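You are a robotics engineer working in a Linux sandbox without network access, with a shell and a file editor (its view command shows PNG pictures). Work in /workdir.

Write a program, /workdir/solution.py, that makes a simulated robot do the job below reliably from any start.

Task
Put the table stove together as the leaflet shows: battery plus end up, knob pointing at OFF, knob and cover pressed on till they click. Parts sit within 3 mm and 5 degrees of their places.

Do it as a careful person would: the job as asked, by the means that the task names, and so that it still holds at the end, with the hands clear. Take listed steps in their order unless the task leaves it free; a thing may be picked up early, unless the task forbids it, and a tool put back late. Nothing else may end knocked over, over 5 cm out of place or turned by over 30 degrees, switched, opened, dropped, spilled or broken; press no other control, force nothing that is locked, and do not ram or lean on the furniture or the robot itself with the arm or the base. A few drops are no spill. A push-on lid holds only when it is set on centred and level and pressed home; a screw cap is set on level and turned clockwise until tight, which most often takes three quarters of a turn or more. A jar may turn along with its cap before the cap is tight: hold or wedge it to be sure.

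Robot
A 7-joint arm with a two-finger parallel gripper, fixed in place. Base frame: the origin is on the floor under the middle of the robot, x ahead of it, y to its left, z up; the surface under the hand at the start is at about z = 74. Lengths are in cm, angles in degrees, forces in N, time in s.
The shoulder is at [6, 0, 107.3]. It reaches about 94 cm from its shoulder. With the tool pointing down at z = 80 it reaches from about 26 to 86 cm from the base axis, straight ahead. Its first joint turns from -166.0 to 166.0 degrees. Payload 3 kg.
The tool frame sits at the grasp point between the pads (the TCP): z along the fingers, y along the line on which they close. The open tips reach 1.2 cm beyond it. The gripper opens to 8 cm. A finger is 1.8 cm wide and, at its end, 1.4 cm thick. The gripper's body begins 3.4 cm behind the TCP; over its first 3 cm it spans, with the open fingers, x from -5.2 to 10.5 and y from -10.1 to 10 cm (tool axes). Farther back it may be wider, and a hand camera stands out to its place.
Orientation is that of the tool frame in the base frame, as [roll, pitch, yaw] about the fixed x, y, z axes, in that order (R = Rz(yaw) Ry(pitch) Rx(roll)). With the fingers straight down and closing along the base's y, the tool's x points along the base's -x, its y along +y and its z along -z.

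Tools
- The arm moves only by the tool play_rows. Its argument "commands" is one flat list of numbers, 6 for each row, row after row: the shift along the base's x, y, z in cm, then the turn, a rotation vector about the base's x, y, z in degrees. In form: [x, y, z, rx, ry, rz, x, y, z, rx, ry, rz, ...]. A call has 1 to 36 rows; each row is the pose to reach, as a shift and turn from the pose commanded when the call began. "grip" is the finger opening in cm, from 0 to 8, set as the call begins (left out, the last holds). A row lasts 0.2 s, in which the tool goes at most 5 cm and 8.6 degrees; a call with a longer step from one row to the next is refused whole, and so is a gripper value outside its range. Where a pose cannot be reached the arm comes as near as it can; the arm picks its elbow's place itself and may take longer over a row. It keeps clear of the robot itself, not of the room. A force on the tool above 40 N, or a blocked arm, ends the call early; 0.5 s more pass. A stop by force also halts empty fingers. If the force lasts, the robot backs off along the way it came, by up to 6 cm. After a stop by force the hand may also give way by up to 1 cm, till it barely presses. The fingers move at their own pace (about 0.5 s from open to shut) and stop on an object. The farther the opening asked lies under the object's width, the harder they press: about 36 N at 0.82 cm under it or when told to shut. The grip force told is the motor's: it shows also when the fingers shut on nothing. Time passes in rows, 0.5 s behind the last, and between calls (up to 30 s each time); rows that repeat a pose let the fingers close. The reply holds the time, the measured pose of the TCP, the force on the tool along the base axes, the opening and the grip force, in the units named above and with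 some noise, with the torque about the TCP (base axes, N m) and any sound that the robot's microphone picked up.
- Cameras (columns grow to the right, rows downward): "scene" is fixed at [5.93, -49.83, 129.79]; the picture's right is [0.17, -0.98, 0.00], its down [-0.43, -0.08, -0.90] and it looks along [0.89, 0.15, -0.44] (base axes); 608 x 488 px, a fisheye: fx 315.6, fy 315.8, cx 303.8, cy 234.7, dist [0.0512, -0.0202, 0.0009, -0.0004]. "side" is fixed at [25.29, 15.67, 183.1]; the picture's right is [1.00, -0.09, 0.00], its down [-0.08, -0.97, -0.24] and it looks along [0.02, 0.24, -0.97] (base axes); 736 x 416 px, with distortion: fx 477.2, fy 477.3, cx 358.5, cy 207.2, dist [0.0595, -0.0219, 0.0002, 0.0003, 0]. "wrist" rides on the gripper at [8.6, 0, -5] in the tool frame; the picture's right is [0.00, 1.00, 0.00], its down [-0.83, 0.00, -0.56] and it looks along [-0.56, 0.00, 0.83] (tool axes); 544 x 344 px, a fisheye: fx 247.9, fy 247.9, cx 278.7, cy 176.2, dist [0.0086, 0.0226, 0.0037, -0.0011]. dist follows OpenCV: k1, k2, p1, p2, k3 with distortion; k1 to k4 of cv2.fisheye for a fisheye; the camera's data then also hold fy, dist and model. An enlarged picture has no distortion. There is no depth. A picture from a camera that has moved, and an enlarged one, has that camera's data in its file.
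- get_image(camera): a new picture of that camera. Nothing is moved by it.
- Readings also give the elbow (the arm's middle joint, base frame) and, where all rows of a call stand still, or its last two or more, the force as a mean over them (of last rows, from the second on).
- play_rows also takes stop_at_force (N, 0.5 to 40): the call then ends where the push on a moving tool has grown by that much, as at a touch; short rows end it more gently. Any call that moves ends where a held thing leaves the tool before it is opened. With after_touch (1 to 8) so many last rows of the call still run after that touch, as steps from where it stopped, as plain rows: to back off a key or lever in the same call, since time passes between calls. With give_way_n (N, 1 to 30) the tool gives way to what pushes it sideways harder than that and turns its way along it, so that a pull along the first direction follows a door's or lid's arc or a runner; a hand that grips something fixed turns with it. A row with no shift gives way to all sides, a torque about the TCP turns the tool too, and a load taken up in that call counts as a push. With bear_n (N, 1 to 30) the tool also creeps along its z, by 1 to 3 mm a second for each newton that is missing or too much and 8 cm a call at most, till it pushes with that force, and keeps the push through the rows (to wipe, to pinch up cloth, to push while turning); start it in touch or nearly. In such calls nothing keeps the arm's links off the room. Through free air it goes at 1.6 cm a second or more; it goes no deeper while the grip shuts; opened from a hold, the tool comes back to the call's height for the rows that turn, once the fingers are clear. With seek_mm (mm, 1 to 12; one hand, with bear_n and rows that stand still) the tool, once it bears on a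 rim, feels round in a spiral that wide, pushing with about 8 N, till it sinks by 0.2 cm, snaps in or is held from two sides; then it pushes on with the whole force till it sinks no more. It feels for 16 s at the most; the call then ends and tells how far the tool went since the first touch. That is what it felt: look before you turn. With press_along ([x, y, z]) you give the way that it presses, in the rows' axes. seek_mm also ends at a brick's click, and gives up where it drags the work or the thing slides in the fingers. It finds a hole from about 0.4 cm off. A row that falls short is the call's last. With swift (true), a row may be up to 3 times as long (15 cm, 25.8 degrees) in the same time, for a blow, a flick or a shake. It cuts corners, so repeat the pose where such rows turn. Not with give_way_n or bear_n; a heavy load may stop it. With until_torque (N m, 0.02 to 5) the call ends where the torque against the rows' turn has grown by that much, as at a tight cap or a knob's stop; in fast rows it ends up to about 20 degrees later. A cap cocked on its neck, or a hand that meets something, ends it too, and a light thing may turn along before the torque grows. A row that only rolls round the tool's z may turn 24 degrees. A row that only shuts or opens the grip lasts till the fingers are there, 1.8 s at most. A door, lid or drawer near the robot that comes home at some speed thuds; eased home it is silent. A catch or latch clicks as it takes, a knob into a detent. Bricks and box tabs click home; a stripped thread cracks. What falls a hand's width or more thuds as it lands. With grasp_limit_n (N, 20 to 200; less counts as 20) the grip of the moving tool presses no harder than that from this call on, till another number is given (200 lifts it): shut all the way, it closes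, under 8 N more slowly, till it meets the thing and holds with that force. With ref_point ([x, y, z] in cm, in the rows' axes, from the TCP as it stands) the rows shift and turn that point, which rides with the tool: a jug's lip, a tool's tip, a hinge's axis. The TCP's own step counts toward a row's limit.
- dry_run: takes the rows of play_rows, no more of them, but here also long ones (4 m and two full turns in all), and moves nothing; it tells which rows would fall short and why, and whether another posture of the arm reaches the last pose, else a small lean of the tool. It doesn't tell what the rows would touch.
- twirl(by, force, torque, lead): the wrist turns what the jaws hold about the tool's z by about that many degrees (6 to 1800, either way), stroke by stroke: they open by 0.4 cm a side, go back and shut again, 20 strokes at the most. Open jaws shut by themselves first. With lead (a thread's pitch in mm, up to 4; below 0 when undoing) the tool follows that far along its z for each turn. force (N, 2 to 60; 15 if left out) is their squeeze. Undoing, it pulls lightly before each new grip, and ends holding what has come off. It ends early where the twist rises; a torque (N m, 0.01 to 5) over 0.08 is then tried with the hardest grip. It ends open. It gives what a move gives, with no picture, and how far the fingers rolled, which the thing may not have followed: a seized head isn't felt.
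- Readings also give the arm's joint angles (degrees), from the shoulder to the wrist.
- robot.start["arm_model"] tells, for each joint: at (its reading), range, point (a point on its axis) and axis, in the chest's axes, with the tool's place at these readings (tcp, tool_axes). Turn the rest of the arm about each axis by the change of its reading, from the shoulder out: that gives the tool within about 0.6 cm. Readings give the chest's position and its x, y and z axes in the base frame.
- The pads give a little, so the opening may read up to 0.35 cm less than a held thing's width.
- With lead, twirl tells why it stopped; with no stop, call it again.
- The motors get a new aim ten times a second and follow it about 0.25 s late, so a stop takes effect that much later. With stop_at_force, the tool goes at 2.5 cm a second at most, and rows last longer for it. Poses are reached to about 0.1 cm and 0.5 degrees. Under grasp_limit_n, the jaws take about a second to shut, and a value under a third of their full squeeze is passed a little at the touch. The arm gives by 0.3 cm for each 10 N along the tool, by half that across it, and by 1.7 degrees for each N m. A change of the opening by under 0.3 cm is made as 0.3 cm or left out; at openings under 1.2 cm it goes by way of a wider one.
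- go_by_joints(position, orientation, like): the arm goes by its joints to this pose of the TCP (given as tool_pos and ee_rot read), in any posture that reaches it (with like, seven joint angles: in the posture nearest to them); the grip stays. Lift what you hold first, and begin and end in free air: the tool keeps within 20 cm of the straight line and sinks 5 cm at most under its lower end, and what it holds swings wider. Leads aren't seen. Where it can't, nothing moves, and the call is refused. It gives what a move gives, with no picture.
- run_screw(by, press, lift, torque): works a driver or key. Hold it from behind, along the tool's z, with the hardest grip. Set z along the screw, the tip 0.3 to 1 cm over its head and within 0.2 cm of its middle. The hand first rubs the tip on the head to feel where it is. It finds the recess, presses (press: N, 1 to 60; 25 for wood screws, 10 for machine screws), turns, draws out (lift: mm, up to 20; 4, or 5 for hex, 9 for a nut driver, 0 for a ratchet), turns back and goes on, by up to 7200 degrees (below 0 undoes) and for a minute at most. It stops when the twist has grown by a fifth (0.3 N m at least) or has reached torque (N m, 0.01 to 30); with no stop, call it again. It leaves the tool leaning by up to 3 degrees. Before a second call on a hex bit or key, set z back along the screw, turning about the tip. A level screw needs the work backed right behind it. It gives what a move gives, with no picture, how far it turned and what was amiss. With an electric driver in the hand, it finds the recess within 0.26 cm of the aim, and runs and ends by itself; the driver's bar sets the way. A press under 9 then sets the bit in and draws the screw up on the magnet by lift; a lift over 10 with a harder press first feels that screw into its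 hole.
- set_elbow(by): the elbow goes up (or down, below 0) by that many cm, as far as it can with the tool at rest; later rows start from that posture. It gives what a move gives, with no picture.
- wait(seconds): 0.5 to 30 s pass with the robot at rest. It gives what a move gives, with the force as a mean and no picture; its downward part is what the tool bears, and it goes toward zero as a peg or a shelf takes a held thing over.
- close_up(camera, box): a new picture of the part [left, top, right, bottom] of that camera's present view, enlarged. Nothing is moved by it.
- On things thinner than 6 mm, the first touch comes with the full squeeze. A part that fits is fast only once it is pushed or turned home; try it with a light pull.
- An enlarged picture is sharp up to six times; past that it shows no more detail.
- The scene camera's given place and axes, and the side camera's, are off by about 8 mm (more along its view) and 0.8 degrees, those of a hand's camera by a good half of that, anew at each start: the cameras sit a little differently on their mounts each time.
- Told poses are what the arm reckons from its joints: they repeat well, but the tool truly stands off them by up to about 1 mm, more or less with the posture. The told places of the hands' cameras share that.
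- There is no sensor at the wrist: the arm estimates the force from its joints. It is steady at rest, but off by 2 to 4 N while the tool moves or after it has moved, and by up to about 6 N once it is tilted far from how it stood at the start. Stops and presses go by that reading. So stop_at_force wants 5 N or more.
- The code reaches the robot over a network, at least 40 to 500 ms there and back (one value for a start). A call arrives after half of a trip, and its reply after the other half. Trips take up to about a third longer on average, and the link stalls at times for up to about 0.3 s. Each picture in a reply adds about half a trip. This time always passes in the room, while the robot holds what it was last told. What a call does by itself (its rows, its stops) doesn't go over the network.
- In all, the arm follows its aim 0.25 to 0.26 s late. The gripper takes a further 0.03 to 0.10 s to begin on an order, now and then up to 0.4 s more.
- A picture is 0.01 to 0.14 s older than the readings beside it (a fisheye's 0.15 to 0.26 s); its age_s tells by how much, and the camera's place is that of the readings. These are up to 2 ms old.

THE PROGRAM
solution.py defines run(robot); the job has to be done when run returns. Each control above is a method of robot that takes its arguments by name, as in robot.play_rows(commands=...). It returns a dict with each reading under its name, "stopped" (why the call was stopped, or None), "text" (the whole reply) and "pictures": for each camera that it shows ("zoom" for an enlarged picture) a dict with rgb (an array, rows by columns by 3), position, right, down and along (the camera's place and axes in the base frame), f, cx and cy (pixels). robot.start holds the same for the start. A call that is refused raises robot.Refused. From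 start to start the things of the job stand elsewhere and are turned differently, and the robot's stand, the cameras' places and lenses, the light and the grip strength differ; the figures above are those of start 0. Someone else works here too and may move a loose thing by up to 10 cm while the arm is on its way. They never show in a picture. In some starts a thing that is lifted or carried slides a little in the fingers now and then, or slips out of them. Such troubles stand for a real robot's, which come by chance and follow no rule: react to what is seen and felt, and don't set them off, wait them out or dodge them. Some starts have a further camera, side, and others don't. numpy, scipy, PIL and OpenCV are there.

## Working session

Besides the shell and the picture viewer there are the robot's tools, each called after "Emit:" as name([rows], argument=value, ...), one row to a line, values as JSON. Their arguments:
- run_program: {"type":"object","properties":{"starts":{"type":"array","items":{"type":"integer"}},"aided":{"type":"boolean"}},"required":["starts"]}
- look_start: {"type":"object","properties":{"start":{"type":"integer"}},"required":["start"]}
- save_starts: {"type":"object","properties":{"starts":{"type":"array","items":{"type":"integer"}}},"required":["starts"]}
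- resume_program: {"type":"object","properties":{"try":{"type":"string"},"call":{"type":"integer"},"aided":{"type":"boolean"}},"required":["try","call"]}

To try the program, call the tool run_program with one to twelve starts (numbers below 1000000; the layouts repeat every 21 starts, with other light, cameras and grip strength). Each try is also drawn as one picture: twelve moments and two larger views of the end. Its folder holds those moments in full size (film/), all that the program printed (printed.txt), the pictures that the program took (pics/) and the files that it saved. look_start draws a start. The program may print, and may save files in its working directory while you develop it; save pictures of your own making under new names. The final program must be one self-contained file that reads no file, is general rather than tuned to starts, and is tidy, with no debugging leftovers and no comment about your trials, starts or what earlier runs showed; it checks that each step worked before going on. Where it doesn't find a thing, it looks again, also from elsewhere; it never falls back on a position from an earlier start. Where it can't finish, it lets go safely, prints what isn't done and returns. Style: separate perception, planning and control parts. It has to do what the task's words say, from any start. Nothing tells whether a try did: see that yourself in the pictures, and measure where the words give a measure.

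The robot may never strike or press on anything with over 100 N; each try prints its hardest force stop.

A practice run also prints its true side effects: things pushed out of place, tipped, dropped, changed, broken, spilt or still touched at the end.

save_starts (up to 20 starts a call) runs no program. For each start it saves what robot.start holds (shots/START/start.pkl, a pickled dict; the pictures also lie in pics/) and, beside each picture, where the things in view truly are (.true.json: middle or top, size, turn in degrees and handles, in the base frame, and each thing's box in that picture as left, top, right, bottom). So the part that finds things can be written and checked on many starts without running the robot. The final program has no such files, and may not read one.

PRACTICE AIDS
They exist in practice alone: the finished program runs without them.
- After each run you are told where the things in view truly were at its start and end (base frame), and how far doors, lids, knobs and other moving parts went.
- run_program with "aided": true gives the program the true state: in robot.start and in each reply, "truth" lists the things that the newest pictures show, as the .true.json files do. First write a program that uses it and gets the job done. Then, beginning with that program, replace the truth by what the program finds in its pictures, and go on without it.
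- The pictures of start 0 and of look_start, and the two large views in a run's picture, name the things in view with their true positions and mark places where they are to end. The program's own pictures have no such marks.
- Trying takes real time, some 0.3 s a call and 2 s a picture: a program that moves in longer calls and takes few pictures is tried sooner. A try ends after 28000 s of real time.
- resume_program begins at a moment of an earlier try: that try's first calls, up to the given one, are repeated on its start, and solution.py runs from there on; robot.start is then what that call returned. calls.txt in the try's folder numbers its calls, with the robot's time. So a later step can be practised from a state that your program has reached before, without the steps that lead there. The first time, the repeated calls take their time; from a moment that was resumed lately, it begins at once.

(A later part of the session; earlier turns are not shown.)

```bash
cd /workdir/dev; wc -l src/*.py; cat src/80*.py
```

```text
    19 src/00_head.py
   296 src/10_geometry.py
   148 src/20_models.py
   172 src/30_vision.py
   427 src/40_search.py
    95 src/45_camera.py
    73 src/50_kinematics.py
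   174 src/55_steps.py
   302 src/60_planner.py
   122 src/70_arm.py
   313 src/80_scout.py
   255 src/90_job.py
  2396 total
# ======================================================================================
# Looking round: perception that needs the arm to move
# ======================================================================================

UPRIGHT = np.eye(4)
LOOSE_PARTS = (PAN, RING, BATTERY, CAP, COVER, KNOB, HEAD, PROBE, IGNITER)

# The likeness under which a thing is surely gone, from which it is where it was expected, from
# which it counts as found anew, and from which it needs no second look.
GONE, THERE, FOUND, SURE = 0.16, 0.28, 0.4, 0.56

# How far a thing may be off, along and about the axes of the tool or of its place.
FIRM_IN_HAND = (0.012, 0.012, 0.012, 0.3, 0.3, 0.3)
IN_HAND = (0.8, 0.04, 0.8, 7, 14, 7)
SWUNG_IN_HAND = (2.0, 0.04, 2.0, 3, 80, 4)
ON_SEAT = (0.06, 0.06, 0.8, 4, 4, 8)
ASKEW_ON_SEAT = (0.06, 0.06, 1.8, 15, 15, 20)
NUDGED = (1.5, 1.5, 0.15, 0.15, 0.15, 4)


class Scout:
    """Finds the things and keeps the world up to date."""

    def __init__(self, arm, camera, planner, world):
        self.arm, self.camera, self.planner, self.world = arm, camera, planner, world
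        self.kinematics = planner.kinematics
        self.measured = set()

    def mind_posture(self):
        """Brings an elbow that has swung aside back up, and unwinds an arm that has wound itself up."""
        arm = self.arm
        if arm.swivel > 35:
            arm.raise_elbow()
        if arm.swivel > 70:
            arm.rise_to(TABLE + 30)
            goal = self.planner.hub(arm.tool, TABLE + 34)
            arm.change_posture(goal, self.kinematics.solve([goal])[0][0])

    def travel(self, goal):
        """Goes to a pose, or to above it where tall things are near; a held part goes slowly."""
        self.mind_posture()
        way = self.planner.route(self.arm.aim, goal, self.arm.opening)
        try:
            self.arm.go(way, **({"stop_at_force": 10} if self.world.held else {}))
        except Setback:
            self.planner.wary |= bool(self.world.held)
            raise

    def stand_at(self, azimuth, radius):
        """Goes high over everything to a place from which the camera looks outward."""
        goal = tool_pose(self.kinematics.place(azimuth, radius, TABLE + 38), azimuth)
        middle = (self.arm.aim + goal)[:3, 3] / 2
        bow = heading_vector(self.kinematics.azimuth(middle)) * max(radius - self.kinematics.radius(middle), 0)
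        self.arm.go(self.planner.crossing(self.arm.aim, goal, TABLE + 31, bow))

    def find_stove(self, radius):
        ahead = self.kinematics.azimuth(self.arm.tool[:3, 3])
        for swing in (0, -25, 25, -50, 50, -70, 70):
            self.stand_at(ahead + swing, radius)
            view, = self.camera.take(self.camera.whole)
            places = self.kinematics.place(ahead + swing, 55, TABLE + PLATE) + lattice(*[span(42, 0.3)] * 2, [0])
            for _, base in hunt([view], BURNER_BASE, [UPRIGHT], places, 0.3, self.world)[:2]:
                turns, everywhere = spun(STOVE, UPRIGHT, 0.6), np.ones_like(view.rgb[..., 0])
                for _, pose in sweep(view, STOVE, turns, base.pose[None, :3, 3], 0.5, view.directions, everywhere):
                    stove = Thing(STOVE, pose)
                    if fit([view], stove, [], (1, 1, 0.5, 0.5, 0.5, 2)) > 0.5:
                        return stove
        raise Setback("the stove is nowhere to be seen")

    def panorama(self, radius):
        """Wide and sharp views of the whole table, and the stove; the camera's place is measured on the way."""
        camera, wide, sharp = self.camera, [], []
        stove = self.find_stove(radius)
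        in_camera, tool = inverse(self.arm.tool @ camera.mount) @ stove.pose, self.arm.tool
        for azimuth in self.kinematics.azimuth(stove.middle) + np.linspace(-52, 48, 6):
            self.stand_at(azimuth, radius)
            whole, *halves = camera.take(camera.whole, camera.box(0, -19, 21.5), camera.box(0, 12, 18.5))
            wide, sharp = wide + [whole], sharp + halves
        pad_view = overlaid(wide)
        for _ in range(2):
            mount = mount_from_pads(pad_view)
            for view in [pad_view, *wide, *sharp]:
                view.set_mount(mount)
        pose = tool @ mount @ in_camera
        stove.pose = frame((*pose[:2, 3], TABLE + PLATE), Z * bearing(pose[:3, 0]))
        for reaches in ((14, 8), (4, 2)):
            camera.mount = calibrate(pad_view, wide + sharp, stove, reaches)
        return wide, sharp, stove

    def survey(self):
        """Finds the table and all things on it; those that don't show clearly are noted as doubtful."""
        world = self.world
        for radius in (36.0, 41.0, 32.0):
            wide, sharp, stove = self.panorama(radius)
            if fit(wide + sharp, stove, []) > 0.55:
                break
        else:
            raise Setback("the pictures of the stove do not agree")
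        world.table = table = find_table(wide, self.kinematics.shoulder)
        world.things.append(stove)
        stand = self.enter(wide, STAND, spun(STAND, UPRIGHT, 0.6), table.places(0.6, 6), 0.6)
        world.things += [Thing(FIN, stand.pose @ holder) for holder in HOLDERS]
        facing = spun(LEAFLET, UPRIGHT, 1.2, bearing(table.pose[:3, 0]) - 90, 40)
        self.enter(wide, LEAFLET, facing, table.places(1.0, 8), 1.0)
        for shape in LOOSE_PARTS:
            rests = [UPRIGHT] if is_round(shape) else spun(shape, UPRIGHT, 0.6)
            self.enter(sharp + wide if shape is PAN else sharp, shape, rests, world.vacant(table.places(0.2)), 0.2)

    def enter(self, views, shape, rests, places, step):
        """Adds the best match for a shape to the world."""
        found = hunt(views, shape, rests, places, step, self.world)
        worth, thing = found[0] if found else (0.0, Thing(shape, self.world.table.pose))
        self.world.things.append(thing)
        if worth < FOUND:
            self.world.doubt(thing)
        return thing

    def expect(self, thing, likeness, least=THERE):
        if likeness < least:
            self.world.doubt(thing)
            raise Setback(f"the {thing.shape.name} is not where it was")

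    def look_at(self, part):
        """Measures a resting part from where the hand is."""
        views = self.camera.take(self.camera.box_round(part.skin(1.0), 1.2))
        spin = 0.01 if is_round(part.shape) and abs(part.pose[2, 2]) > 0.99 else 12
        play, expected = (1.2, 1.2, 0.04, 0.1, 0.1, spin), part.pose
        likeness = track(views, part, self.world.certain(part).things, play, frame(part.middle))
        part.pose = part.pose if likeness >= THERE else expected
        self.expect(part, likeness)

    def look_in_hand(self):
        """Measures the held part, which counts as unmoved unless the picture clearly says otherwise.

        Tells whether it could be made out.
        """
        part, tool = self.world.held, self.arm.tool
        screens = self.world.certain(part).things
        for margin, play, least in ((1.2, IN_HAND, FOUND), (3.0, SWUNG_IN_HAND, THERE)):
            views = self.camera.take(self.camera.box_round(part.skin(1.0), margin))
            unmoved, moved = replace(part), replace(part)
            likeness, pose = fit(views, unmoved, screens, FIRM_IN_HAND, (9, 4, 2), tool), unmoved.pose
            if (better := track(views, moved, screens, play, tool)) > likeness + 0.12:
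                likeness, pose = better, moved.pose
            if likeness > least:
                part.pose = pose
                return True
        return False

    def fit_base(self, base, views, centre):
        """Fits the stove or the stand so that it is most exact at centre; returns its likeness."""
        trial = replace(base)
        likeness = track(views, trial, self.world.certain().without(base), NUDGED, frame(centre))
        if likeness >= THERE:
            self.world.move(base, trial.pose)
        return likeness

    def look_at_seat(self, step):
        base, camera = self.world.get(step.base), self.camera
        centre = apply(base.pose, (*step.seat[:2, 3], 1))
        self.expect(base, self.fit_base(base, camera.take(camera.whole, camera.box_round(centre, 5.5)), centre))

    def look_on_seat(self, part):
        """Measures a part that was just put on the stove; tells whether it shows there."""
        stove, camera = self.world.get(STOVE), self.camera
        views = camera.take(camera.box_round(part.skin(1.0), 2.0), camera.whole)
        self.expect(stove, self.fit_base(stove, views, part.pose[:3, 3]))
        return track(views[:1], part, self.world.certain(part).things, ON_SEAT) > THERE

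    def neighbours(self, views, part):
        """Yields the things round a part that should show well in the views."""
        for thing in self.world.certain(part).things:
            if norm((thing.middle - part.middle)[:2]) < thing.shape.reach + 14:
                shares = [sighting.share for sighting in sightings_of(views, thing, self.world.without(thing))]
                if max(shares, default=0) > (0.7 if thing.shape in TIPS else 0.25):
                    yield thing

    def check_surroundings(self, part):
        """Makes sure that the things which show round a part are still where they were."""
        views, world = self.camera.take(self.camera.whole), self.world
        for thing in self.neighbours(views, part):
            if thing not in [*self.measured, *world.riders(world.get(STOVE))]:
                self.expect(thing, fit(views, replace(thing), world.without(thing)), GONE)

    def check_knocks(self, views, part):
        """Measures anew what a falling part may have shifted or tipped."""
        for thing in self.neighbours(views, part):
            if thing.shape in (STOVE, STAND):
                likeness = self.fit_base(thing, views, thing.middle)
            elif thing.shape is FIN:
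                trial = replace(thing)
                likeness = track(views, trial, self.world.certain(part, thing).things, ASKEW_ON_SEAT)
                thing.pose = trial.pose if likeness > FOUND else thing.pose
            else:
                continue
            if thing not in self.measured:
                self.expect(thing, likeness, GONE)

    def views_of(self, points, distance, margin, earlier=()):
        """Views of some points from two sides, other than those of the earlier views."""
        views = []
        if not self.world.held and self.arm.opening < 7.5:
            self.travel(self.arm.aim)
            self.arm.set_fingers(8)
        for _ in range(2):
            self.travel(self.planner.view_point(thinned(points, 60), distance, self.camera.mount, [*earlier, *views]))
            views += self.camera.take(self.camera.box_round(points, margin))
        return views

    def close_views(self, part, earlier=()):
        """Views of a part from two sides, to which the base that carries it is fitted too."""
        views = self.views_of(part.skin(1.0), 14 + 1.5 * part.shape.reach, 2.0, earlier)
        for base in self.world.certain().things:
            if base.shape in (STOVE, STAND) and lies_over(base, part.middle):
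                self.fit_base(base, views, part.middle)
        return views

    def look_over(self, parts):
        """Measures several parts on the stove in the same views; returns those that show."""
        skin = np.vstack([part.skin(1.0) for part in parts])
        try:
            views = self.views_of(skin, 26, 1.0)
        except Setback:
            return []
        self.fit_base(self.world.get(STOVE), views, skin.mean(0))
        return [part for part in parts if track(views, part, self.world.without(part), ON_SEAT) > FOUND]

    def areas_round(self, thing, step):
        """Yields twice the places round where a thing was, then those of the whole table, piece by piece."""
        table, last = self.world.table, thing.pose[:3, 3]
        places = table.places(step)
        for spot in [last, last, *sorted(table.places(20, 16), key=lambda spot: norm(spot - last))]:
            near = places[norm((places - spot)[:, :2], axis=1) < 14.5]
            if len(near) and self.kinematics.radius(spot) < 98:
                yield near

    def find_base(self, base):
        """Finds the stove, the stand or the leaflet after it has been pushed along the table."""
        others, rest, views = self.world.certain(base), frame(turn=Z * bearing(base.pose[:3, 0])), []
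        for places in self.areas_round(base, 0.5):
            places[:, 2] = TABLE + PLATE * (base.shape is STOVE)
            views = self.views_of(apply(shifted(rest, places.mean(0)), base.shape.skin(2.0)), 42, 10, views)
            found = hunt(views, base.shape, spun(base.shape, rest, 0.5, 0, 45), places, 0.5, others)
            for _, thing in found[:3]:
                change = thing.pose @ inverse(base.pose)
                riders = [Thing(part.shape, change @ part.pose) for part in self.world.riders(base)]
                if fit(views, thing, others.things + riders) > FOUND:
                    return thing.pose
        return None

    def on_seats(self, views, part, reach):
        """Yields (likeness, thing) for a part that sits, well or badly, on each free seat within reach of it."""
        others = self.world.certain(part).things
        for step in self.planner.free_seats(part, reach):
            thing = Thing(step.shape, self.planner.seat(step))
            track(views, thing, others, np.multiply(ASKEW_ON_SEAT, (1, 1, 1, 1, 1, 0.05 if is_round(part.shape) else 1)))
            yield fit(views, thing, others, (0.15, 0.15, 0.2, 3, 3, 3), (4, 2)), thing

    def find_on_seat(self, part):
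        """Finds a part that sits on a seat close to where it was."""
        for step in self.planner.free_seats(part, 2.5)[:1]:
            views = self.close_views(Thing(step.shape, self.planner.seat(step)))
            for likeness, thing in best_first(self.on_seats(views, part, 2.5)):
                if likeness > FOUND:
                    return thing.pose
        return None

    def examine(self, part, thing, guesses):
        """Looks closely at what may be the part, if need be from four sides. Returns (credit, thing)."""
        views, worth = [], FOUND
        while len(views) < 4 and GONE < worth < SURE:
            views += self.close_views(thing, views)
            near = thing.middle + lattice(*[span(2, 0.25)] * 2, [0])
            worth, thing = find_part(views, part.shape, near, [thing.pose, *guesses], self.world.certain(part))[0]
        return worth, thing

    def find_loose(self, part):
        """Finds a part wherever and however it lies."""
        views, best = [], (THERE, None)
        for places in self.areas_round(part, 0.25):
            views = self.views_of(self.world.certain().supported(places), 30, part.shape.reach / 2, views)
            self.check_knocks(views, part)
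            guesses = [thing.pose for _, thing in self.on_seats(views, part, 10)]
            found, examined = find_part(views, part.shape, places, guesses, self.world.certain(part)), []
            for promise, thing in found[:6]:
                if promise > 0.7 * best[0] and all(norm(thing.middle - spot) > 2 for spot in examined):
                    examined.append(thing.middle)
                    guesses = [other.pose for _, other in found if norm(other.middle - thing.middle) < 2][1:4]
                    worth, thing = self.examine(part, thing, guesses)
                    best = (worth, thing.pose) if worth > best[0] else best
                if best[0] >= SURE:
                    break
            if best[0] > FOUND:
                break
        return best[1]

    def find_again(self, thing):
        self.world.doubt(thing)
        pose = self.find_on_seat(thing) if thing.shape in TIPS else self.find_base(thing)
        if pose is None and thing.shape in TIPS:
            pose = self.find_loose(thing)
        if pose is None:
            raise Impasse(f"the {thing.shape.name} is nowhere to be seen")
        self.world.move(thing, pose)
        self.world.doubtful.remove(thing)
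        self.measured.add(thing)

    def clear_doubts(self):
        """Finds the doubtful things: the large ones first, and of equal ones the last that was missed."""
        while self.world.doubtful:
            self.find_again(max(reversed(self.world.doubtful), key=lambda thing: thing.shape.reach))
```

```bash
cd /workdir/dev; cat src/30*.py src/40*.py
```

```text
# ======================================================================================
# Perception, part 1: pictures and the fitting of shapes to their edges
# ======================================================================================


def sample(image, pixels):
    """Bilinear look-up at an array of pixel positions."""
    flat = pixels.reshape(-1, 2).astype(np.float32)
    padded = np.pad(flat, ((0, -len(flat) % 1024), (0, 0))).reshape(-1, 1024, 2)
    if not len(flat):
        return np.zeros(pixels.shape[:-1] + image.shape[2:], image.dtype)
    values = cv2.remap(image, padded, None, cv2.INTER_LINEAR)
    return values.reshape(-1, *image.shape[2:])[:len(flat)].reshape(pixels.shape[:-1] + image.shape[2:])


class View:
    """A distortion-free picture with the state of the hand that took it."""

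    def __init__(self, picture, tool, opening, mount):
        self.bytes = np.asarray(picture["rgb"], np.uint8)[..., :3]
        self.focal = float(picture["f"])
        self.centre = np.float32([picture["cx"], picture["cy"]]) - 0.5
        self.size = np.array(self.bytes.shape[1::-1])
        self.tool, self.opening = tool, opening
        self.tints, self.outlines, self.fresh = None, {}, (None, None)
        self.set_mount(mount)

    def set_mount(self, mount):
        self.pose = self.tool @ mount
        self.eye = self.pose[:3, 3]
        self.from_base = inverse(self.pose)

    def flatten(self, points):
        """Pixels of points given in the camera's frame."""
        return points[..., :2] / np.maximum(points[..., 2:], 1e-3) * self.focal + self.centre

    def pixels(self, points):
        return self.flatten(apply(self.from_base, points))

    def within(self, pixels, margin=4):
        return ((pixels >= margin) & (pixels <= self.size - 1 - margin)).all(-1)

    def on_level(self, pixels, height):
        """Where the rays through pixels meet a level plane."""
        flat = (np.asarray(pixels, float) - self.centre) / self.focal
        rays = flat @ self.pose[:3, :2].T + self.pose[:3, 2]
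        return self.eye + rays * (height - self.eye[2]) / np.minimum(rays[..., 2:], -1e-3)

    @cached_property
    def rgb(self):
        return cv2.GaussianBlur(self.bytes.astype(np.float32), (0, 0), 0.8)

    @cached_property
    def slopes(self):
        """The colour gradients in linear light, and for each pixel the gradient that counts as faint."""
        light = cv2.GaussianBlur((self.bytes / np.float32(255) + 0.05) ** 2.4, (0, 0), 0.8)
        across = cv2.Sobel(light, cv2.CV_32F, 1, 0, scale=255 / 8)
        down = cv2.Sobel(light, cv2.CV_32F, 0, 1, scale=255 / 8)
        gain = 2.4 * light.mean(2) ** (1.4 / 2.4)
        grain = np.median((norm(across, axis=2) / gain)[::4, ::4])
        return across, down, np.float32(gain * (0.25 + 1.2 * grain + 0.006 * self.rgb.mean(2)))

    @cached_property
    def directions(self):
        """For each pixel the doubled angle of its edge, as a vector that fades with the edge."""
        across, down, faint = self.slopes
        xx, yy, xy = (across * across).sum(2), (down * down).sum(2), (across * down).sum(2)
        return np.dstack([xx - yy, 2 * xy]) / (xx + yy + (2 * faint) ** 2)[..., None]

    @cached_property
    def hand(self):
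        return Thing(hand_shape(round(self.opening, 2)), self.tool)

    def sees(self, points, screens):
        """Which points lie in the picture and are hidden by none of the things in screens."""
        seen = self.within(self.pixels(points))
        for screen in screens:
            seen[seen] = ~screen.hides(points[seen], self.eye)
        return seen

    def scale(self, point):
        """Pixels for each cm at a point."""
        return self.focal / max(apply(self.from_base, point)[2], 1.0)

    def normals(self, points, tangents):
        """The unit normals, in the picture, of edges through these points."""
        return unit(self.pixels(points + 0.01 * tangents) - self.pixels(points))[:, ::-1] * (1, -1)


def doubled(normals):
    """Vectors with twice the angle, as in View.directions."""
    across, down = normals[..., 0], normals[..., 1]
    return np.stack([across * across - down * down, 2 * across * down], -1)


class Sighting:
    """The edges of a thing that one view should show, and their matches in the picture."""

    def __init__(self, view, thing, screens):
        step = min(5 / view.scale(thing.middle), thing.shape.reach / 12)
        points, tangents = thing.shape.edges(apply(inverse(thing.pose), view.eye), step)
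        seen = view.sees(apply(thing.pose, points), screens)
        self.view, self.points, self.tangents = view, points[seen], tangents[seen]
        self.share = seen.sum() / max(len(seen), 1)
        self.dark_inside = isinstance(thing.shape.solids[0], Cutout)

    def outline(self, pose):
        """Pixels and unit normals of the edge points."""
        points = apply(pose, self.points)
        return self.view.pixels(points), self.view.normals(points, self.tangents @ pose[:3, :3].T)

    def match(self, pose, reach):
        """Looks for up to three edges of the picture within reach pixels of each edge point."""
        pixels, self.normals = self.outline(pose)
        steps = np.arange(-reach - 1, reach + 2)
        nx, ny = self.normals.T[:, :, None, None]
        line = pixels[:, None] + self.normals[:, None] * steps[:, None]
        beside = self.normals[:, None, ::-1] * (1.5, -1.5)
        band = np.stack([line - beside, line, line + beside])
        across, down, faint = (sample(image, band).mean(0) for image in self.view.slopes)
        rise = across * nx + down * ny
        size = norm(np.minimum(rise, 0) if self.dark_inside else rise, axis=2)
        square = size > 2 * norm(across * ny - down * nx, axis=2)
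        strength = (size / np.maximum(faint, 1e-3) * square * self.view.within(line))[:, 1:-1]
        before, here, after = size[:, :-2], size[:, 1:-1], size[:, 2:]
        strength = strength * (here >= before) * (here > after) * (strength > 1)
        offsets = steps[1:-1] + 0.5 * (after - before) / np.maximum(2 * here - before - after, 1e-6)
        best = np.argsort(-strength, axis=1)[:, :3]
        strength = np.take_along_axis(strength, best, 1)
        self.trust = strength / (strength + 2) * np.minimum(1, 5 * strength / (strength[:, :1] + 1e-6)) ** 2
        offsets = np.take_along_axis(offsets, best, 1) * (strength > 0)
        self.targets = (pixels * self.normals).sum(1, keepdims=True) + offsets

    def places(self, pose):
        """Where the edge points lie along their normals."""
        return (self.view.flatten(apply(self.view.from_base @ pose, self.points)) * self.normals).sum(1)

    def pulls(self, pose, slack):
        """For each edge point the way to its likely match, in pixels, and a weight."""
        gaps = self.targets - self.places(pose)[:, None]
        odds = self.trust * np.exp(-0.5 * (gaps / slack) ** 2)
        total = odds.sum(1)
        return (odds * gaps).sum(1) / (total + 1e-9), total / (total + 0.25)

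    def agrees(self, pose, slack=1.2):
        """Which edge points have an edge of the picture right beside them."""
        return ((abs(self.targets - self.places(pose)[:, None]) < slack) & (self.trust > 0.1)).any(1)


def adjust(sightings, poses_of, spread, reaches=(8, 3)):
    """Finds the small numbers, each known to about its spread, that lay the shapes on their edges.

    poses_of(numbers) gives the pose of each sighting's shape. Returns the numbers.
    """
    spread = np.asarray(spread, float)
    numbers = np.zeros(len(spread))
    for reach in reaches:
        poses = poses_of(numbers)
        for sighting, pose in zip(sightings, poses):
            sighting.match(pose, reach)
        trials = [poses] + [poses_of(numbers + change) for change in np.diag(spread) * 1e-3]
        places = np.array([np.concatenate([s.places(p) for s, p in zip(sightings, t)]) for t in trials])
        effect = (places[1:] - places[0]) * 1e3
        for slack in np.geomspace(reach / 2, reach / 5, 6):
            pulls = [s.pulls(p, slack) for s, p in zip(sightings, poses_of(numbers))]
            gaps, weights = (np.concatenate(part) for part in zip(*pulls))
            weighted = effect * weights / (4 * slack) ** 2
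            step = np.linalg.solve(weighted @ effect.T + np.eye(len(spread)), weighted @ gaps - numbers / spread)
            numbers = numbers + step * spread
    return numbers


# ======================================================================================
# Perception, part 2: finding the table and the things on it
# ======================================================================================

# Ranges of hue, saturation and value, with the table top taken as white, and how much of a
# thing of that colour is sure to show it.
COLOURS = {
    "blue": ((200, 245), (0.3, 1), (0, 9), 0.5),
    "brass": ((37, 55), (0.45, 1), (0, 9), 0.5),
    "wood": ((27, 40), (0.33, 0.7), (0, 9), 0.6),
    "copper": ((12, 28), (0.25, 1), (0, 9), 0.25),
    "red": ((0, 15), (0.2, 1), (0, 9), 0.2),
    "black": ((0, 360), (0, 0.25), (0, 0.52), 0.6),
    "grey": ((0, 360), (0, 0.15), (0.2, 0.9), 0.6),
    "white": ((0, 360), (0, 0.25), (0.5, 9), 0.6),
}
ON_A_SURFACE = (0.5, 0.5, 0.02, 0.05, 0.05, 4)


class Table:
    """The table top; x of its frame leads from the robot to the wall behind it."""

    def __init__(self, pose, half):
        self.pose, self.half = pose, np.array(half)
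        self.rim = Thing(Shape("table", "white", [block(*np.outer(half, (-1, 1)), (-3, 0))]), pose)

    def inset(self, points):
        """How far points lie inside the edges, seen from above."""
        return (self.half - abs(apply(inverse(self.pose), points)[..., :2])).min(-1)

    def places(self, step, margin=0.0):
        return apply(self.pose, lattice(*(span(half - margin, step) for half in self.half), [0]))


def find_table(views, centre):
    """Finds the four straight edges at which the light top ends, in the plane of the top."""
    step, steps = 0.5, span(125, 0.5)
    ground = lattice(steps, steps, [0])
    rise, count = np.zeros((len(ground), 2)), np.full(len(ground), 0.5)
    for view in views:
        pixels = view.pixels(ground + (*centre[:2], TABLE))
        light = np.log(sample(view.rgb, pixels).mean(1) + 5).reshape(len(steps), -1)
        slope, seen = np.stack(np.gradient(light), -1).reshape(-1, 2), view.within(pixels, 8)
        rise[seen] += (slope / (norm(slope, axis=1, keepdims=True) + 0.03))[seen]
        count += seen
    ground, rise, offsets = ground[count > 1, :2], (rise / count[:, None])[count > 1], span(180, step)

    def sides(angle, least, most):
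        way, width = heading_vector(angle)[:2], offsets - offsets[:, None]
        profile = np.bincount(np.rint((ground @ way - offsets[0]) / step).astype(int), rise @ way, len(offsets))
        profile = np.convolve(profile, (1, 2, 1), "same")
        gain = (profile[:, None] - profile) * (width > least) * (width < most)
        return gain.max(), offsets[list(np.unravel_index(gain.argmax(), gain.shape))]

    ahead = bearing(sum(view.pose[:3, 2] for view in views))
    angle = max(ahead + span(50, 0.5), key=lambda trial: sides(trial, 50, 90)[0])
    ends = np.array([sides(angle, 50, 90)[1], sides(angle + 90, 100, 180)[1]])
    pose = frame((*centre[:2], TABLE), Z * angle) @ frame((*ends.mean(1), 0))
    return Table(pose, np.ptp(ends, axis=1) / 2)


def lies_over(base, points):
    corners, inner = base.shape.solids[0].corners, apply(inverse(base.pose), points)
    return ((inner > corners.min(0)) & (inner < corners.max(0)))[..., :2].all(-1)


class Relief:
    """The height of the tallest of some things within a margin of each place."""

    def __init__(self, things, margin):
        heights = np.full((400, 400), TABLE, np.float32)
        for thing in things:
            skin = thing.skin(0.6)
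            np.maximum.at(heights, self.cells(skin), skin[:, 2])
        self.heights = cv2.dilate(heights, cv2.getStructuringElement(cv2.MORPH_ELLIPSE, (2 * margin + 1,) * 2))

    @staticmethod
    def cells(points):
        return tuple(np.clip(np.rint(points[:, :2]).astype(int) + 200, 0, 399).T)

    def at(self, points):
        return self.heights[self.cells(points)]


@dataclass
class World:
    """What is known of the room: the things, which of them have to be found anew, and which is held."""

    table: Table = None
    things: list = field(default_factory=list)
    doubtful: list = field(default_factory=list)
    held: Thing = None

    def get(self, shape):
        return next((thing for thing in self.things if thing.shape is shape), None)

    def without(self, *things):
        return [thing for thing in self.things if thing not in things]

    def riders(self, base):
        """The parts that stand on or in the stove or the stand."""
        parts = [thing for thing in self.things if thing.shape in TIPS and thing is not self.held]
        return [part for part in parts if base.shape in (STAND, STOVE) and lies_over(base, part.pose[:3, 3])]

    def move(self, thing, pose):
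        """Notes a new pose for a thing, and for the parts that ride on it."""
        change = pose @ inverse(thing.pose)
        for other in [*self.riders(thing), thing]:
            other.pose = change @ other.pose

    def doubt(self, thing):
        if thing not in self.doubtful:
            self.doubtful.append(thing)

    def lose(self):
        """Notes that the held part has fallen to somewhere below, and returns it."""
        part, self.held = self.held, None
        part.pose = raised(part.pose, self.supported([part.middle])[0, 2] - part.skin(1.0)[:, 2].min())
        self.doubt(part)
        return part

    def certain(self, *others):
        """A copy without the doubtful things, the others, and whatever rides on these."""
        gone = [*self.doubtful, *others]
        return World(self.table, self.without(*gone, *(part for base in gone for part in self.riders(base))))

    def supported(self, places):
        """The places, lifted onto the stand's board or the stove's plate where these lie."""
        places = np.array(places, float)
        places[:, 2] = TABLE
        for thing in self.things:
            if thing.shape in (STAND, STOVE):
                places[lies_over(thing, places), 2] = TABLE + (BOARD if thing.shape is STAND else PLATE)
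        return places

    def vacant(self, places):
        """Those of the places, on what lies there, where no known thing stands."""
        places = self.supported(places)
        for thing in self.things:
            if thing.shape is not FIN:
                places = places[~thing.hides(places + Z * 0.7, thing.middle + (0.1, 0.1, 500))]
        taken = KDTree(np.vstack([thing.skin(0.6) for thing in self.things]))
        return places[taken.query(places + Z, distance_upper_bound=1.0)[0] > 0.6]


def tinted(view, colour, world):
    """A mask of the pixels that have one of the COLOURS; in very dark ones a tinge counts for little."""
    if view.tints is None:
        ground = view.on_level(lattice(*(np.linspace(0, size, 24) for size in view.size)), TABLE)
        ground = ground[world.table.inset(ground) > 0] if world.table else ground[:0]
        bare = ground[view.sees(ground, [view.hand, *world.things])]
        if len(bare) > 10:
            white = np.percentile(sample(view.rgb, view.pixels(bare)), 60, axis=0)
        else:
            white = np.percentile(view.rgb[::8, ::8], 85, axis=(0, 1))
        view.tints = cv2.cvtColor(view.rgb / np.float32(white + 1), cv2.COLOR_RGB2HSV)
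        view.tints[..., 1] *= np.minimum(view.tints[..., 2] / 0.4, 1)
    low, high = np.array(COLOURS[colour][:3], float).T
    return cv2.inRange(view.tints, low, high).astype(np.float32) / 255


def sightings_of(views, thing, screens):
    near = [view for view in views
            if view.within(view.pixels(thing.middle), -thing.shape.reach * view.scale(thing.middle))]
    sightings = [Sighting(view, thing, [view.hand, *screens]) for view in near]
    return [sighting for sighting in sightings if len(sighting.points) > 12]


def likeness_of(sightings, pose, directions):
    """How well an outline follows the pictures' edge directions, from about 0 (not at all) to 1."""
    outlines = [sighting.outline(pose) for sighting in sightings]
    agreement = [sample(image, pixels) * doubled(normals) for image, (pixels, normals) in zip(directions, outlines)]
    return np.vstack(agreement).sum(1).mean()


def fit(views, thing, screens, spread=ON_A_SURFACE, reaches=(8, 3, 2), axes=None):
    """Moves the thing onto its edges in the views; spread says how free it is along and about axes.

    Returns its likeness.
    """
    axes = frame(thing.pose[:3, 3]) if axes is None else axes
    rest = inverse(axes) @ thing.pose
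    sightings = sightings_of(views, thing, screens)
    if not sightings:
        return 0.0

    def poses_of(numbers):
        return [axes @ frame(numbers[:3], numbers[3:]) @ rest] * len(sightings)

    thing.pose = poses_of(adjust(sightings, poses_of, spread, reaches))[0]
    return likeness_of(sightings, thing.pose, [sighting.view.directions for sighting in sightings])


def best_pose(sightings, poses, step):
    """Of many poses, about step apart, the one at which the edges are most like the pictures'."""
    unlikeness = np.zeros(len(poses))
    for sighting in sightings:
        view, points, tangents = sighting.view, thinned(sighting.points, 150), thinned(sighting.tangents, 150)
        directions = cv2.GaussianBlur(view.directions, (0, 0), 0.4 * step * view.scale(poses[0, :3, 3]))
        in_camera = np.float32(view.from_base @ poses).transpose(0, 2, 1)
        here, there = (view.flatten(np.float32(ends) @ in_camera[:, :3, :3] + in_camera[:, 3:, :3])
                       for ends in (points, points + 0.05 * tangents))
        unlikeness += (sample(directions, here) * doubled(unit(there - here))).sum((1, 2))
    return poses[unlikeness.argmin()]


def track(views, thing, screens, reach, axes=None):
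    """Like fit, for a thing that may be off by as much as reach along and about the axes."""
    axes = frame(thing.pose[:3, 3]) if axes is None else axes
    sightings = sightings_of(views, thing, screens)
    if not sightings:
        return 0.0
    per_cm = np.repeat([1, np.degrees(1 / thing.shape.reach)], 3)
    step = next(step for step in np.geomspace(0.06, 3, 60) if np.prod(2 * (reach // (per_cm * step)) + 1) < 8000)
    moves = lattice(*(np.arange(-count, count + 1) for count in reach // (per_cm * step))) * per_cm * step
    poses = axes @ np.array([frame(move[:3], move[3:]) for move in moves]) @ inverse(axes) @ thing.pose
    scale, expected = sightings[0].view.scale(thing.middle), thing.pose
    results = []
    for start, first_reach in ((expected, 0.1), (best_pose(sightings, poses, step), step)):
        thing.pose = start
        reaches = (int(first_reach * scale) + 3, 4, 2)
        results.append((fit(views, thing, screens, np.multiply(reach, 0.3), reaches, axes), thing.pose))
    likeness, thing.pose = results[int(results[1][0] > results[0][0] + 0.02)]
    if is_round(thing.shape):
        thing.pose = thing.pose @ frame(turn=-Z * turn_between(np.eye(4), inverse(expected) @ thing.pose))
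    return likeness


def colour_share(views, thing, world):
    """The largest share of the thing's surface that one of the views shows in its colour."""
    skin, shares = thing.skin(round(thing.shape.reach / 8, 2)), [0.0]
    for view in views:
        seen = skin[view.sees(skin, [thing, view.hand, *world.without(thing)])]
        if len(seen) > 0.1 * len(skin):
            shares.append(sample(tinted(view, thing.shape.colour, world), view.pixels(seen)).mean())
    return max(shares)


def sweep(view, shape, rests, places, step, directions, mask):
    """Slides the shape's outline over the places; yields the best (likeness, pose) of each patch."""
    blur = 0.45 * step * view.scale(places.mean(0))
    directions = cv2.GaussianBlur(directions, (0, 0), blur) * np.float32(np.hypot(1, blur / 1.8))
    patches = np.floor(places[:, :2] / (24 * step)) @ (1, 1000)
    for patch in np.unique(patches):
        some, best = places[patches == patch], (0.0, None)
        centre, in_camera = some.mean(0), apply(view.from_base, some).astype(np.float32)[:, None]

        def look_up(image, points, which=slice(None)):
            return sample(image, view.flatten(in_camera[which] + np.float32(points @ view.pose[:3, :3])))

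        for rest in rests:
            eye = apply(inverse(rest), view.eye - centre)
            grain = 2.0 ** np.round(np.log2(norm(eye) / 8))
            points, tangents, face = shape.sketch(tuple(np.round(eye / grain) * grain + 0.01))
            tint = np.minimum(look_up(mask, apply(rest, face)).mean(1) / COLOURS[shape.colour][3], 1)
            likely = tint > 0.4
            if likely.any():
                points = apply(rest, points)
                wanted = doubled(view.normals(centre + points, tangents @ rest[:3, :3].T)).ravel() / len(points)
                likeness = look_up(directions, points, likely).reshape(likely.sum(), -1) @ wanted * tint[likely]
                if likeness.max() > best[0]:
                    best = likeness.max(), shifted(rest, some[likely][likeness.argmax()])
        if best[0] > 0.1:
            yield best


def spun(shape, rest, step, middle=0.0, reach=180.0):
    """The resting pose turned about the vertical in steps that move its outline by about step."""
    return [frame(turn=Z * (middle + turn)) @ rest for turn in span(reach, np.degrees(step / shape.reach))]


def fresh_directions(view, world):
    """The view's edge directions, faded where the known things or the table's rim account for them."""
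    known = tuple(world.things)
    if view.fresh[0] != known:
        expected = np.zeros_like(view.directions)
        for thing in [*known, *([world.table.rim] if world.table else [])]:
            if thing not in view.outlines:
                sightings = sightings_of([view], thing, world.without(thing))
                view.outlines[thing] = [sighting.outline(thing.pose) for sighting in sightings]
            radius = int(3.5 + 0.08 * min(view.scale(thing.middle), 60))
            for pixels, normals in view.outlines[thing]:
                for pixel, direction in zip(np.rint(pixels).astype(int).tolist(), doubled(normals).tolist()):
                    cv2.circle(expected, pixel, radius, direction, -1)
        agreement = (expected * unit(view.directions)).sum(2, keepdims=True).clip(0, 1)
        view.fresh = known, view.directions * np.float32(1 - 0.8 * agreement)
    return view.fresh[1]


def propose(view, shape, rests, places, step, world):
    """Yields (likeness, pose) for the most promising of the resting poses at the places."""
    middles = places + Z * apply(rests[0], shape.middle)[2]
    pixels, mask = view.pixels(middles), tinted(view, shape.colour, world)
    likely = view.within(pixels)
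    if likely.any():
        size = (int(2 * shape.reach * view.scale(middles[likely].mean(0))) + 1,) * 2
        directions = fresh_directions(view, world)
        signs = cv2.blur(np.dstack([mask, norm(directions, axis=2) > 0.4]), size)
        likely[likely] = sample(signs, pixels[likely]).min(1) > 0.015
        likely[likely] = view.sees(middles[likely], [t for t in world.things if t.shape in (LEAFLET, STOVE)])
    if likely.any():
        yield from sweep(view, shape, rests, places[likely], step, directions, mask)


def credit(views, thing, world):
    """A thing's likeness to the edges that nothing known accounts for.

    It is less if one view speaks against the thing, if it is hidden, or if it lacks its colour.
    """
    sightings = sightings_of(views, thing, world.things)
    if not sightings:
        return 0.0
    likenesses = np.array([likeness_of([s], thing.pose, [fresh_directions(s.view, world)]) for s in sightings])
    shares, tint = np.array([sighting.share for sighting in sightings]), colour_share(views, thing, world)
    likeness = 0.6 * np.average(likenesses, weights=shares) + 0.4 * likenesses[shares > 0.45 * shares.max()].min()
    return likeness * min(1.0, 1.8 * shares.max()) * min(1.0, tint / COLOURS[thing.shape.colour][3])


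def footing(part, world):
    """How credible it is that a part rests so: most if its weight acts between the points where it touches."""
    skin, props = part.skin(0.3), [thing.skin(0.6) for thing in world.things if thing.shape is not LEAFLET]
    gaps = KDTree(np.vstack(props)).query(skin, distance_upper_bound=1)[0]
    touches = skin[(gaps < 0.55) | (skin[:, 2] < TABLE + 0.35)] - apply(part.pose, WEIGHTS[part.shape])
    if not len(touches):
        return 0.6 if skin[:, 2].min() < TABLE + 1 or gaps.min() < 1 else 0.3
    return 0.93 if (touches @ circle(1, 0, 0.4)[1].T).max(0).min() > -0.4 else 0.75


def best_first(entries):
    return sorted(entries, key=lambda entry: -entry[0])


def hunt(views, shape, rests, places, step, world, tries=12):
    """Looks for a shape that rests at one of the places. Returns (credit, thing), best first."""
    tried, found = [], []
    for _, pose in best_first(entry for view in views for entry in propose(view, shape, rests, places, step, world)):
        if len(tried) < tries and not any(abs(pose - other).max() < 1.5 * step for other in tried):
            tried.append(pose)
            thing, first = Thing(shape, pose), int(step * max(12, min(v.scale(pose[:3, 3]) for v in views))) + 2
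            fit(views, thing, world.things, (step, step) + ON_A_SURFACE[2:], (first, 3, 2))
            found.append((credit(views, thing, world), thing))
    return best_first(found)


def settle(views, shape, pose, world):
    """Fits a part freely to views from several sides. Returns (credit, thing)."""
    thing = Thing(shape, pose)
    for reach in (0.5, 0.2):
        first = int(reach * min(view.scale(thing.middle) for view in views)) + 2
        fit(views, thing, world.things, [reach] * 3 + [20 * reach] * 3, (first, first // 2 + 1, 2), frame(thing.middle))
    sunk = TABLE - thing.skin(0.45)[:, 2].min()
    thing.pose = raised(thing.pose, max(sunk, 0))
    return credit(views, thing, world) * (sunk < 0.4) * footing(thing, world), thing


def attitudes(shape, count=120):
    """Groups of poses, centred on the origin, that together point a shape in every direction."""
    leans = np.degrees(np.arccos(np.linspace(1, -1, count)))
    tips = [frame(turn=heading_vector(137.5 * i) * lean) @ frame(-shape.middle) for i, lean in enumerate(leans)]
    spins = [0] if is_round(shape) else range(0, 360, 12)
    return [[frame(turn=Z * spin) @ tip for tip in tips[first:first + 12] for spin in spins]
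            for first in range(0, count, 12)]


def hunt_leaning(views, shape, places, world):
    """Like hunt, for a part that may lie at any angle and on other things."""
    step, found = shape.reach / 11, []
    places = places[np.unique(np.floor(places[:, :2] / step), axis=0, return_index=True)[1]]
    places = world.supported(places) + Z * (1 + shape.reach / 4)
    proposals = [(*entry, view) for view in views for rests in attitudes(shape)
                 for entry in propose(view, shape, rests, places, step, world)]
    for _, pose, view in best_first(proposals)[:20]:
        thing = Thing(shape, pose)
        ray = unit(thing.middle - view.eye)
        other = min(views, key=lambda other: unit(thing.middle - other.eye) @ ray)
        sighting = Sighting(other, thing, [])
        if len(sighting.points):
            pose = best_pose([sighting], np.array([shifted(pose, ray * way) for way in span(6, step / 2)]), step)
        found.append(settle(views, shape, pose, world))
    return found


def plus_end_checked(views, battery, world):
    """The battery's pose, reversed if the red of its jacket reaches the end taken for plus."""
    def redness(height):
        points = apply(battery.pose, circle(1.66, height, 0.2)[0])
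        return np.concatenate([[0.0]] + [
            sample(tinted(view, "red", world), view.pixels(points[view.sees(points, [battery, *world.things])]))
            for view in views]).mean()

    return battery.pose @ frame(Z * 6.0, X * 180) if redness(5.2) > redness(0.8) + 0.1 else battery.pose


def propped(thing):
    """The poses that a lying thing takes if one of its sides rests on something."""
    bottom = thing.skin(0.45)[:, 2].min()
    for axis in circle(1, 0, 0.78)[1]:
        pose = frame(thing.middle, axis * 17) @ shifted(thing.pose, -thing.middle)
        yield raised(pose, bottom - apply(pose, thing.shape.hull)[:, 2].min())


def pierces(part, world):
    """Whether a part that does not stand in a hole would reach into another thing."""
    skin = part.skin(0.45) + Z * 0.3
    things = world.things if lean_of(part.pose) > 25 else [t for t in world.things if t.shape is LEAFLET]
    return any(thing.contains(skin).mean() > 0.04 for thing in things)


def find_part(views, shape, places, guesses, world):
    """Looks for a part that may have fallen, near the guessed poses or at one of the places."""
    def ranked(entries):
        return best_first((worth * (0.6 if pierces(thing, world) else 1), thing) for worth, thing in entries)

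    step, flat = 0.25, []
    for tip in TIPS[shape]:
        rest = resting(shape, tip)
        rests = [rest] if is_round(shape) and norm(tip) % 180 == 0 else spun(shape, rest, 1.5 * step)
        flat = best_first(flat + hunt(views, shape, rests, world.supported(places), step, world, 5))
    guesses = [*guesses, *(thing.pose for _, thing in flat[:3]), *(propped(flat[0][1]) if flat else ())]
    found = ranked(flat + [settle(views, shape, pose, world) for pose in guesses])
    if not found or found[0][0] < (0.75 if shape is FIN else 0.58):
        found = best_first(found + ranked(hunt_leaning(views, shape, places, world)))
    for _, thing in found[:3] if shape is BATTERY else ():
        thing.pose = plus_end_checked(views, thing, world)
    return found
```

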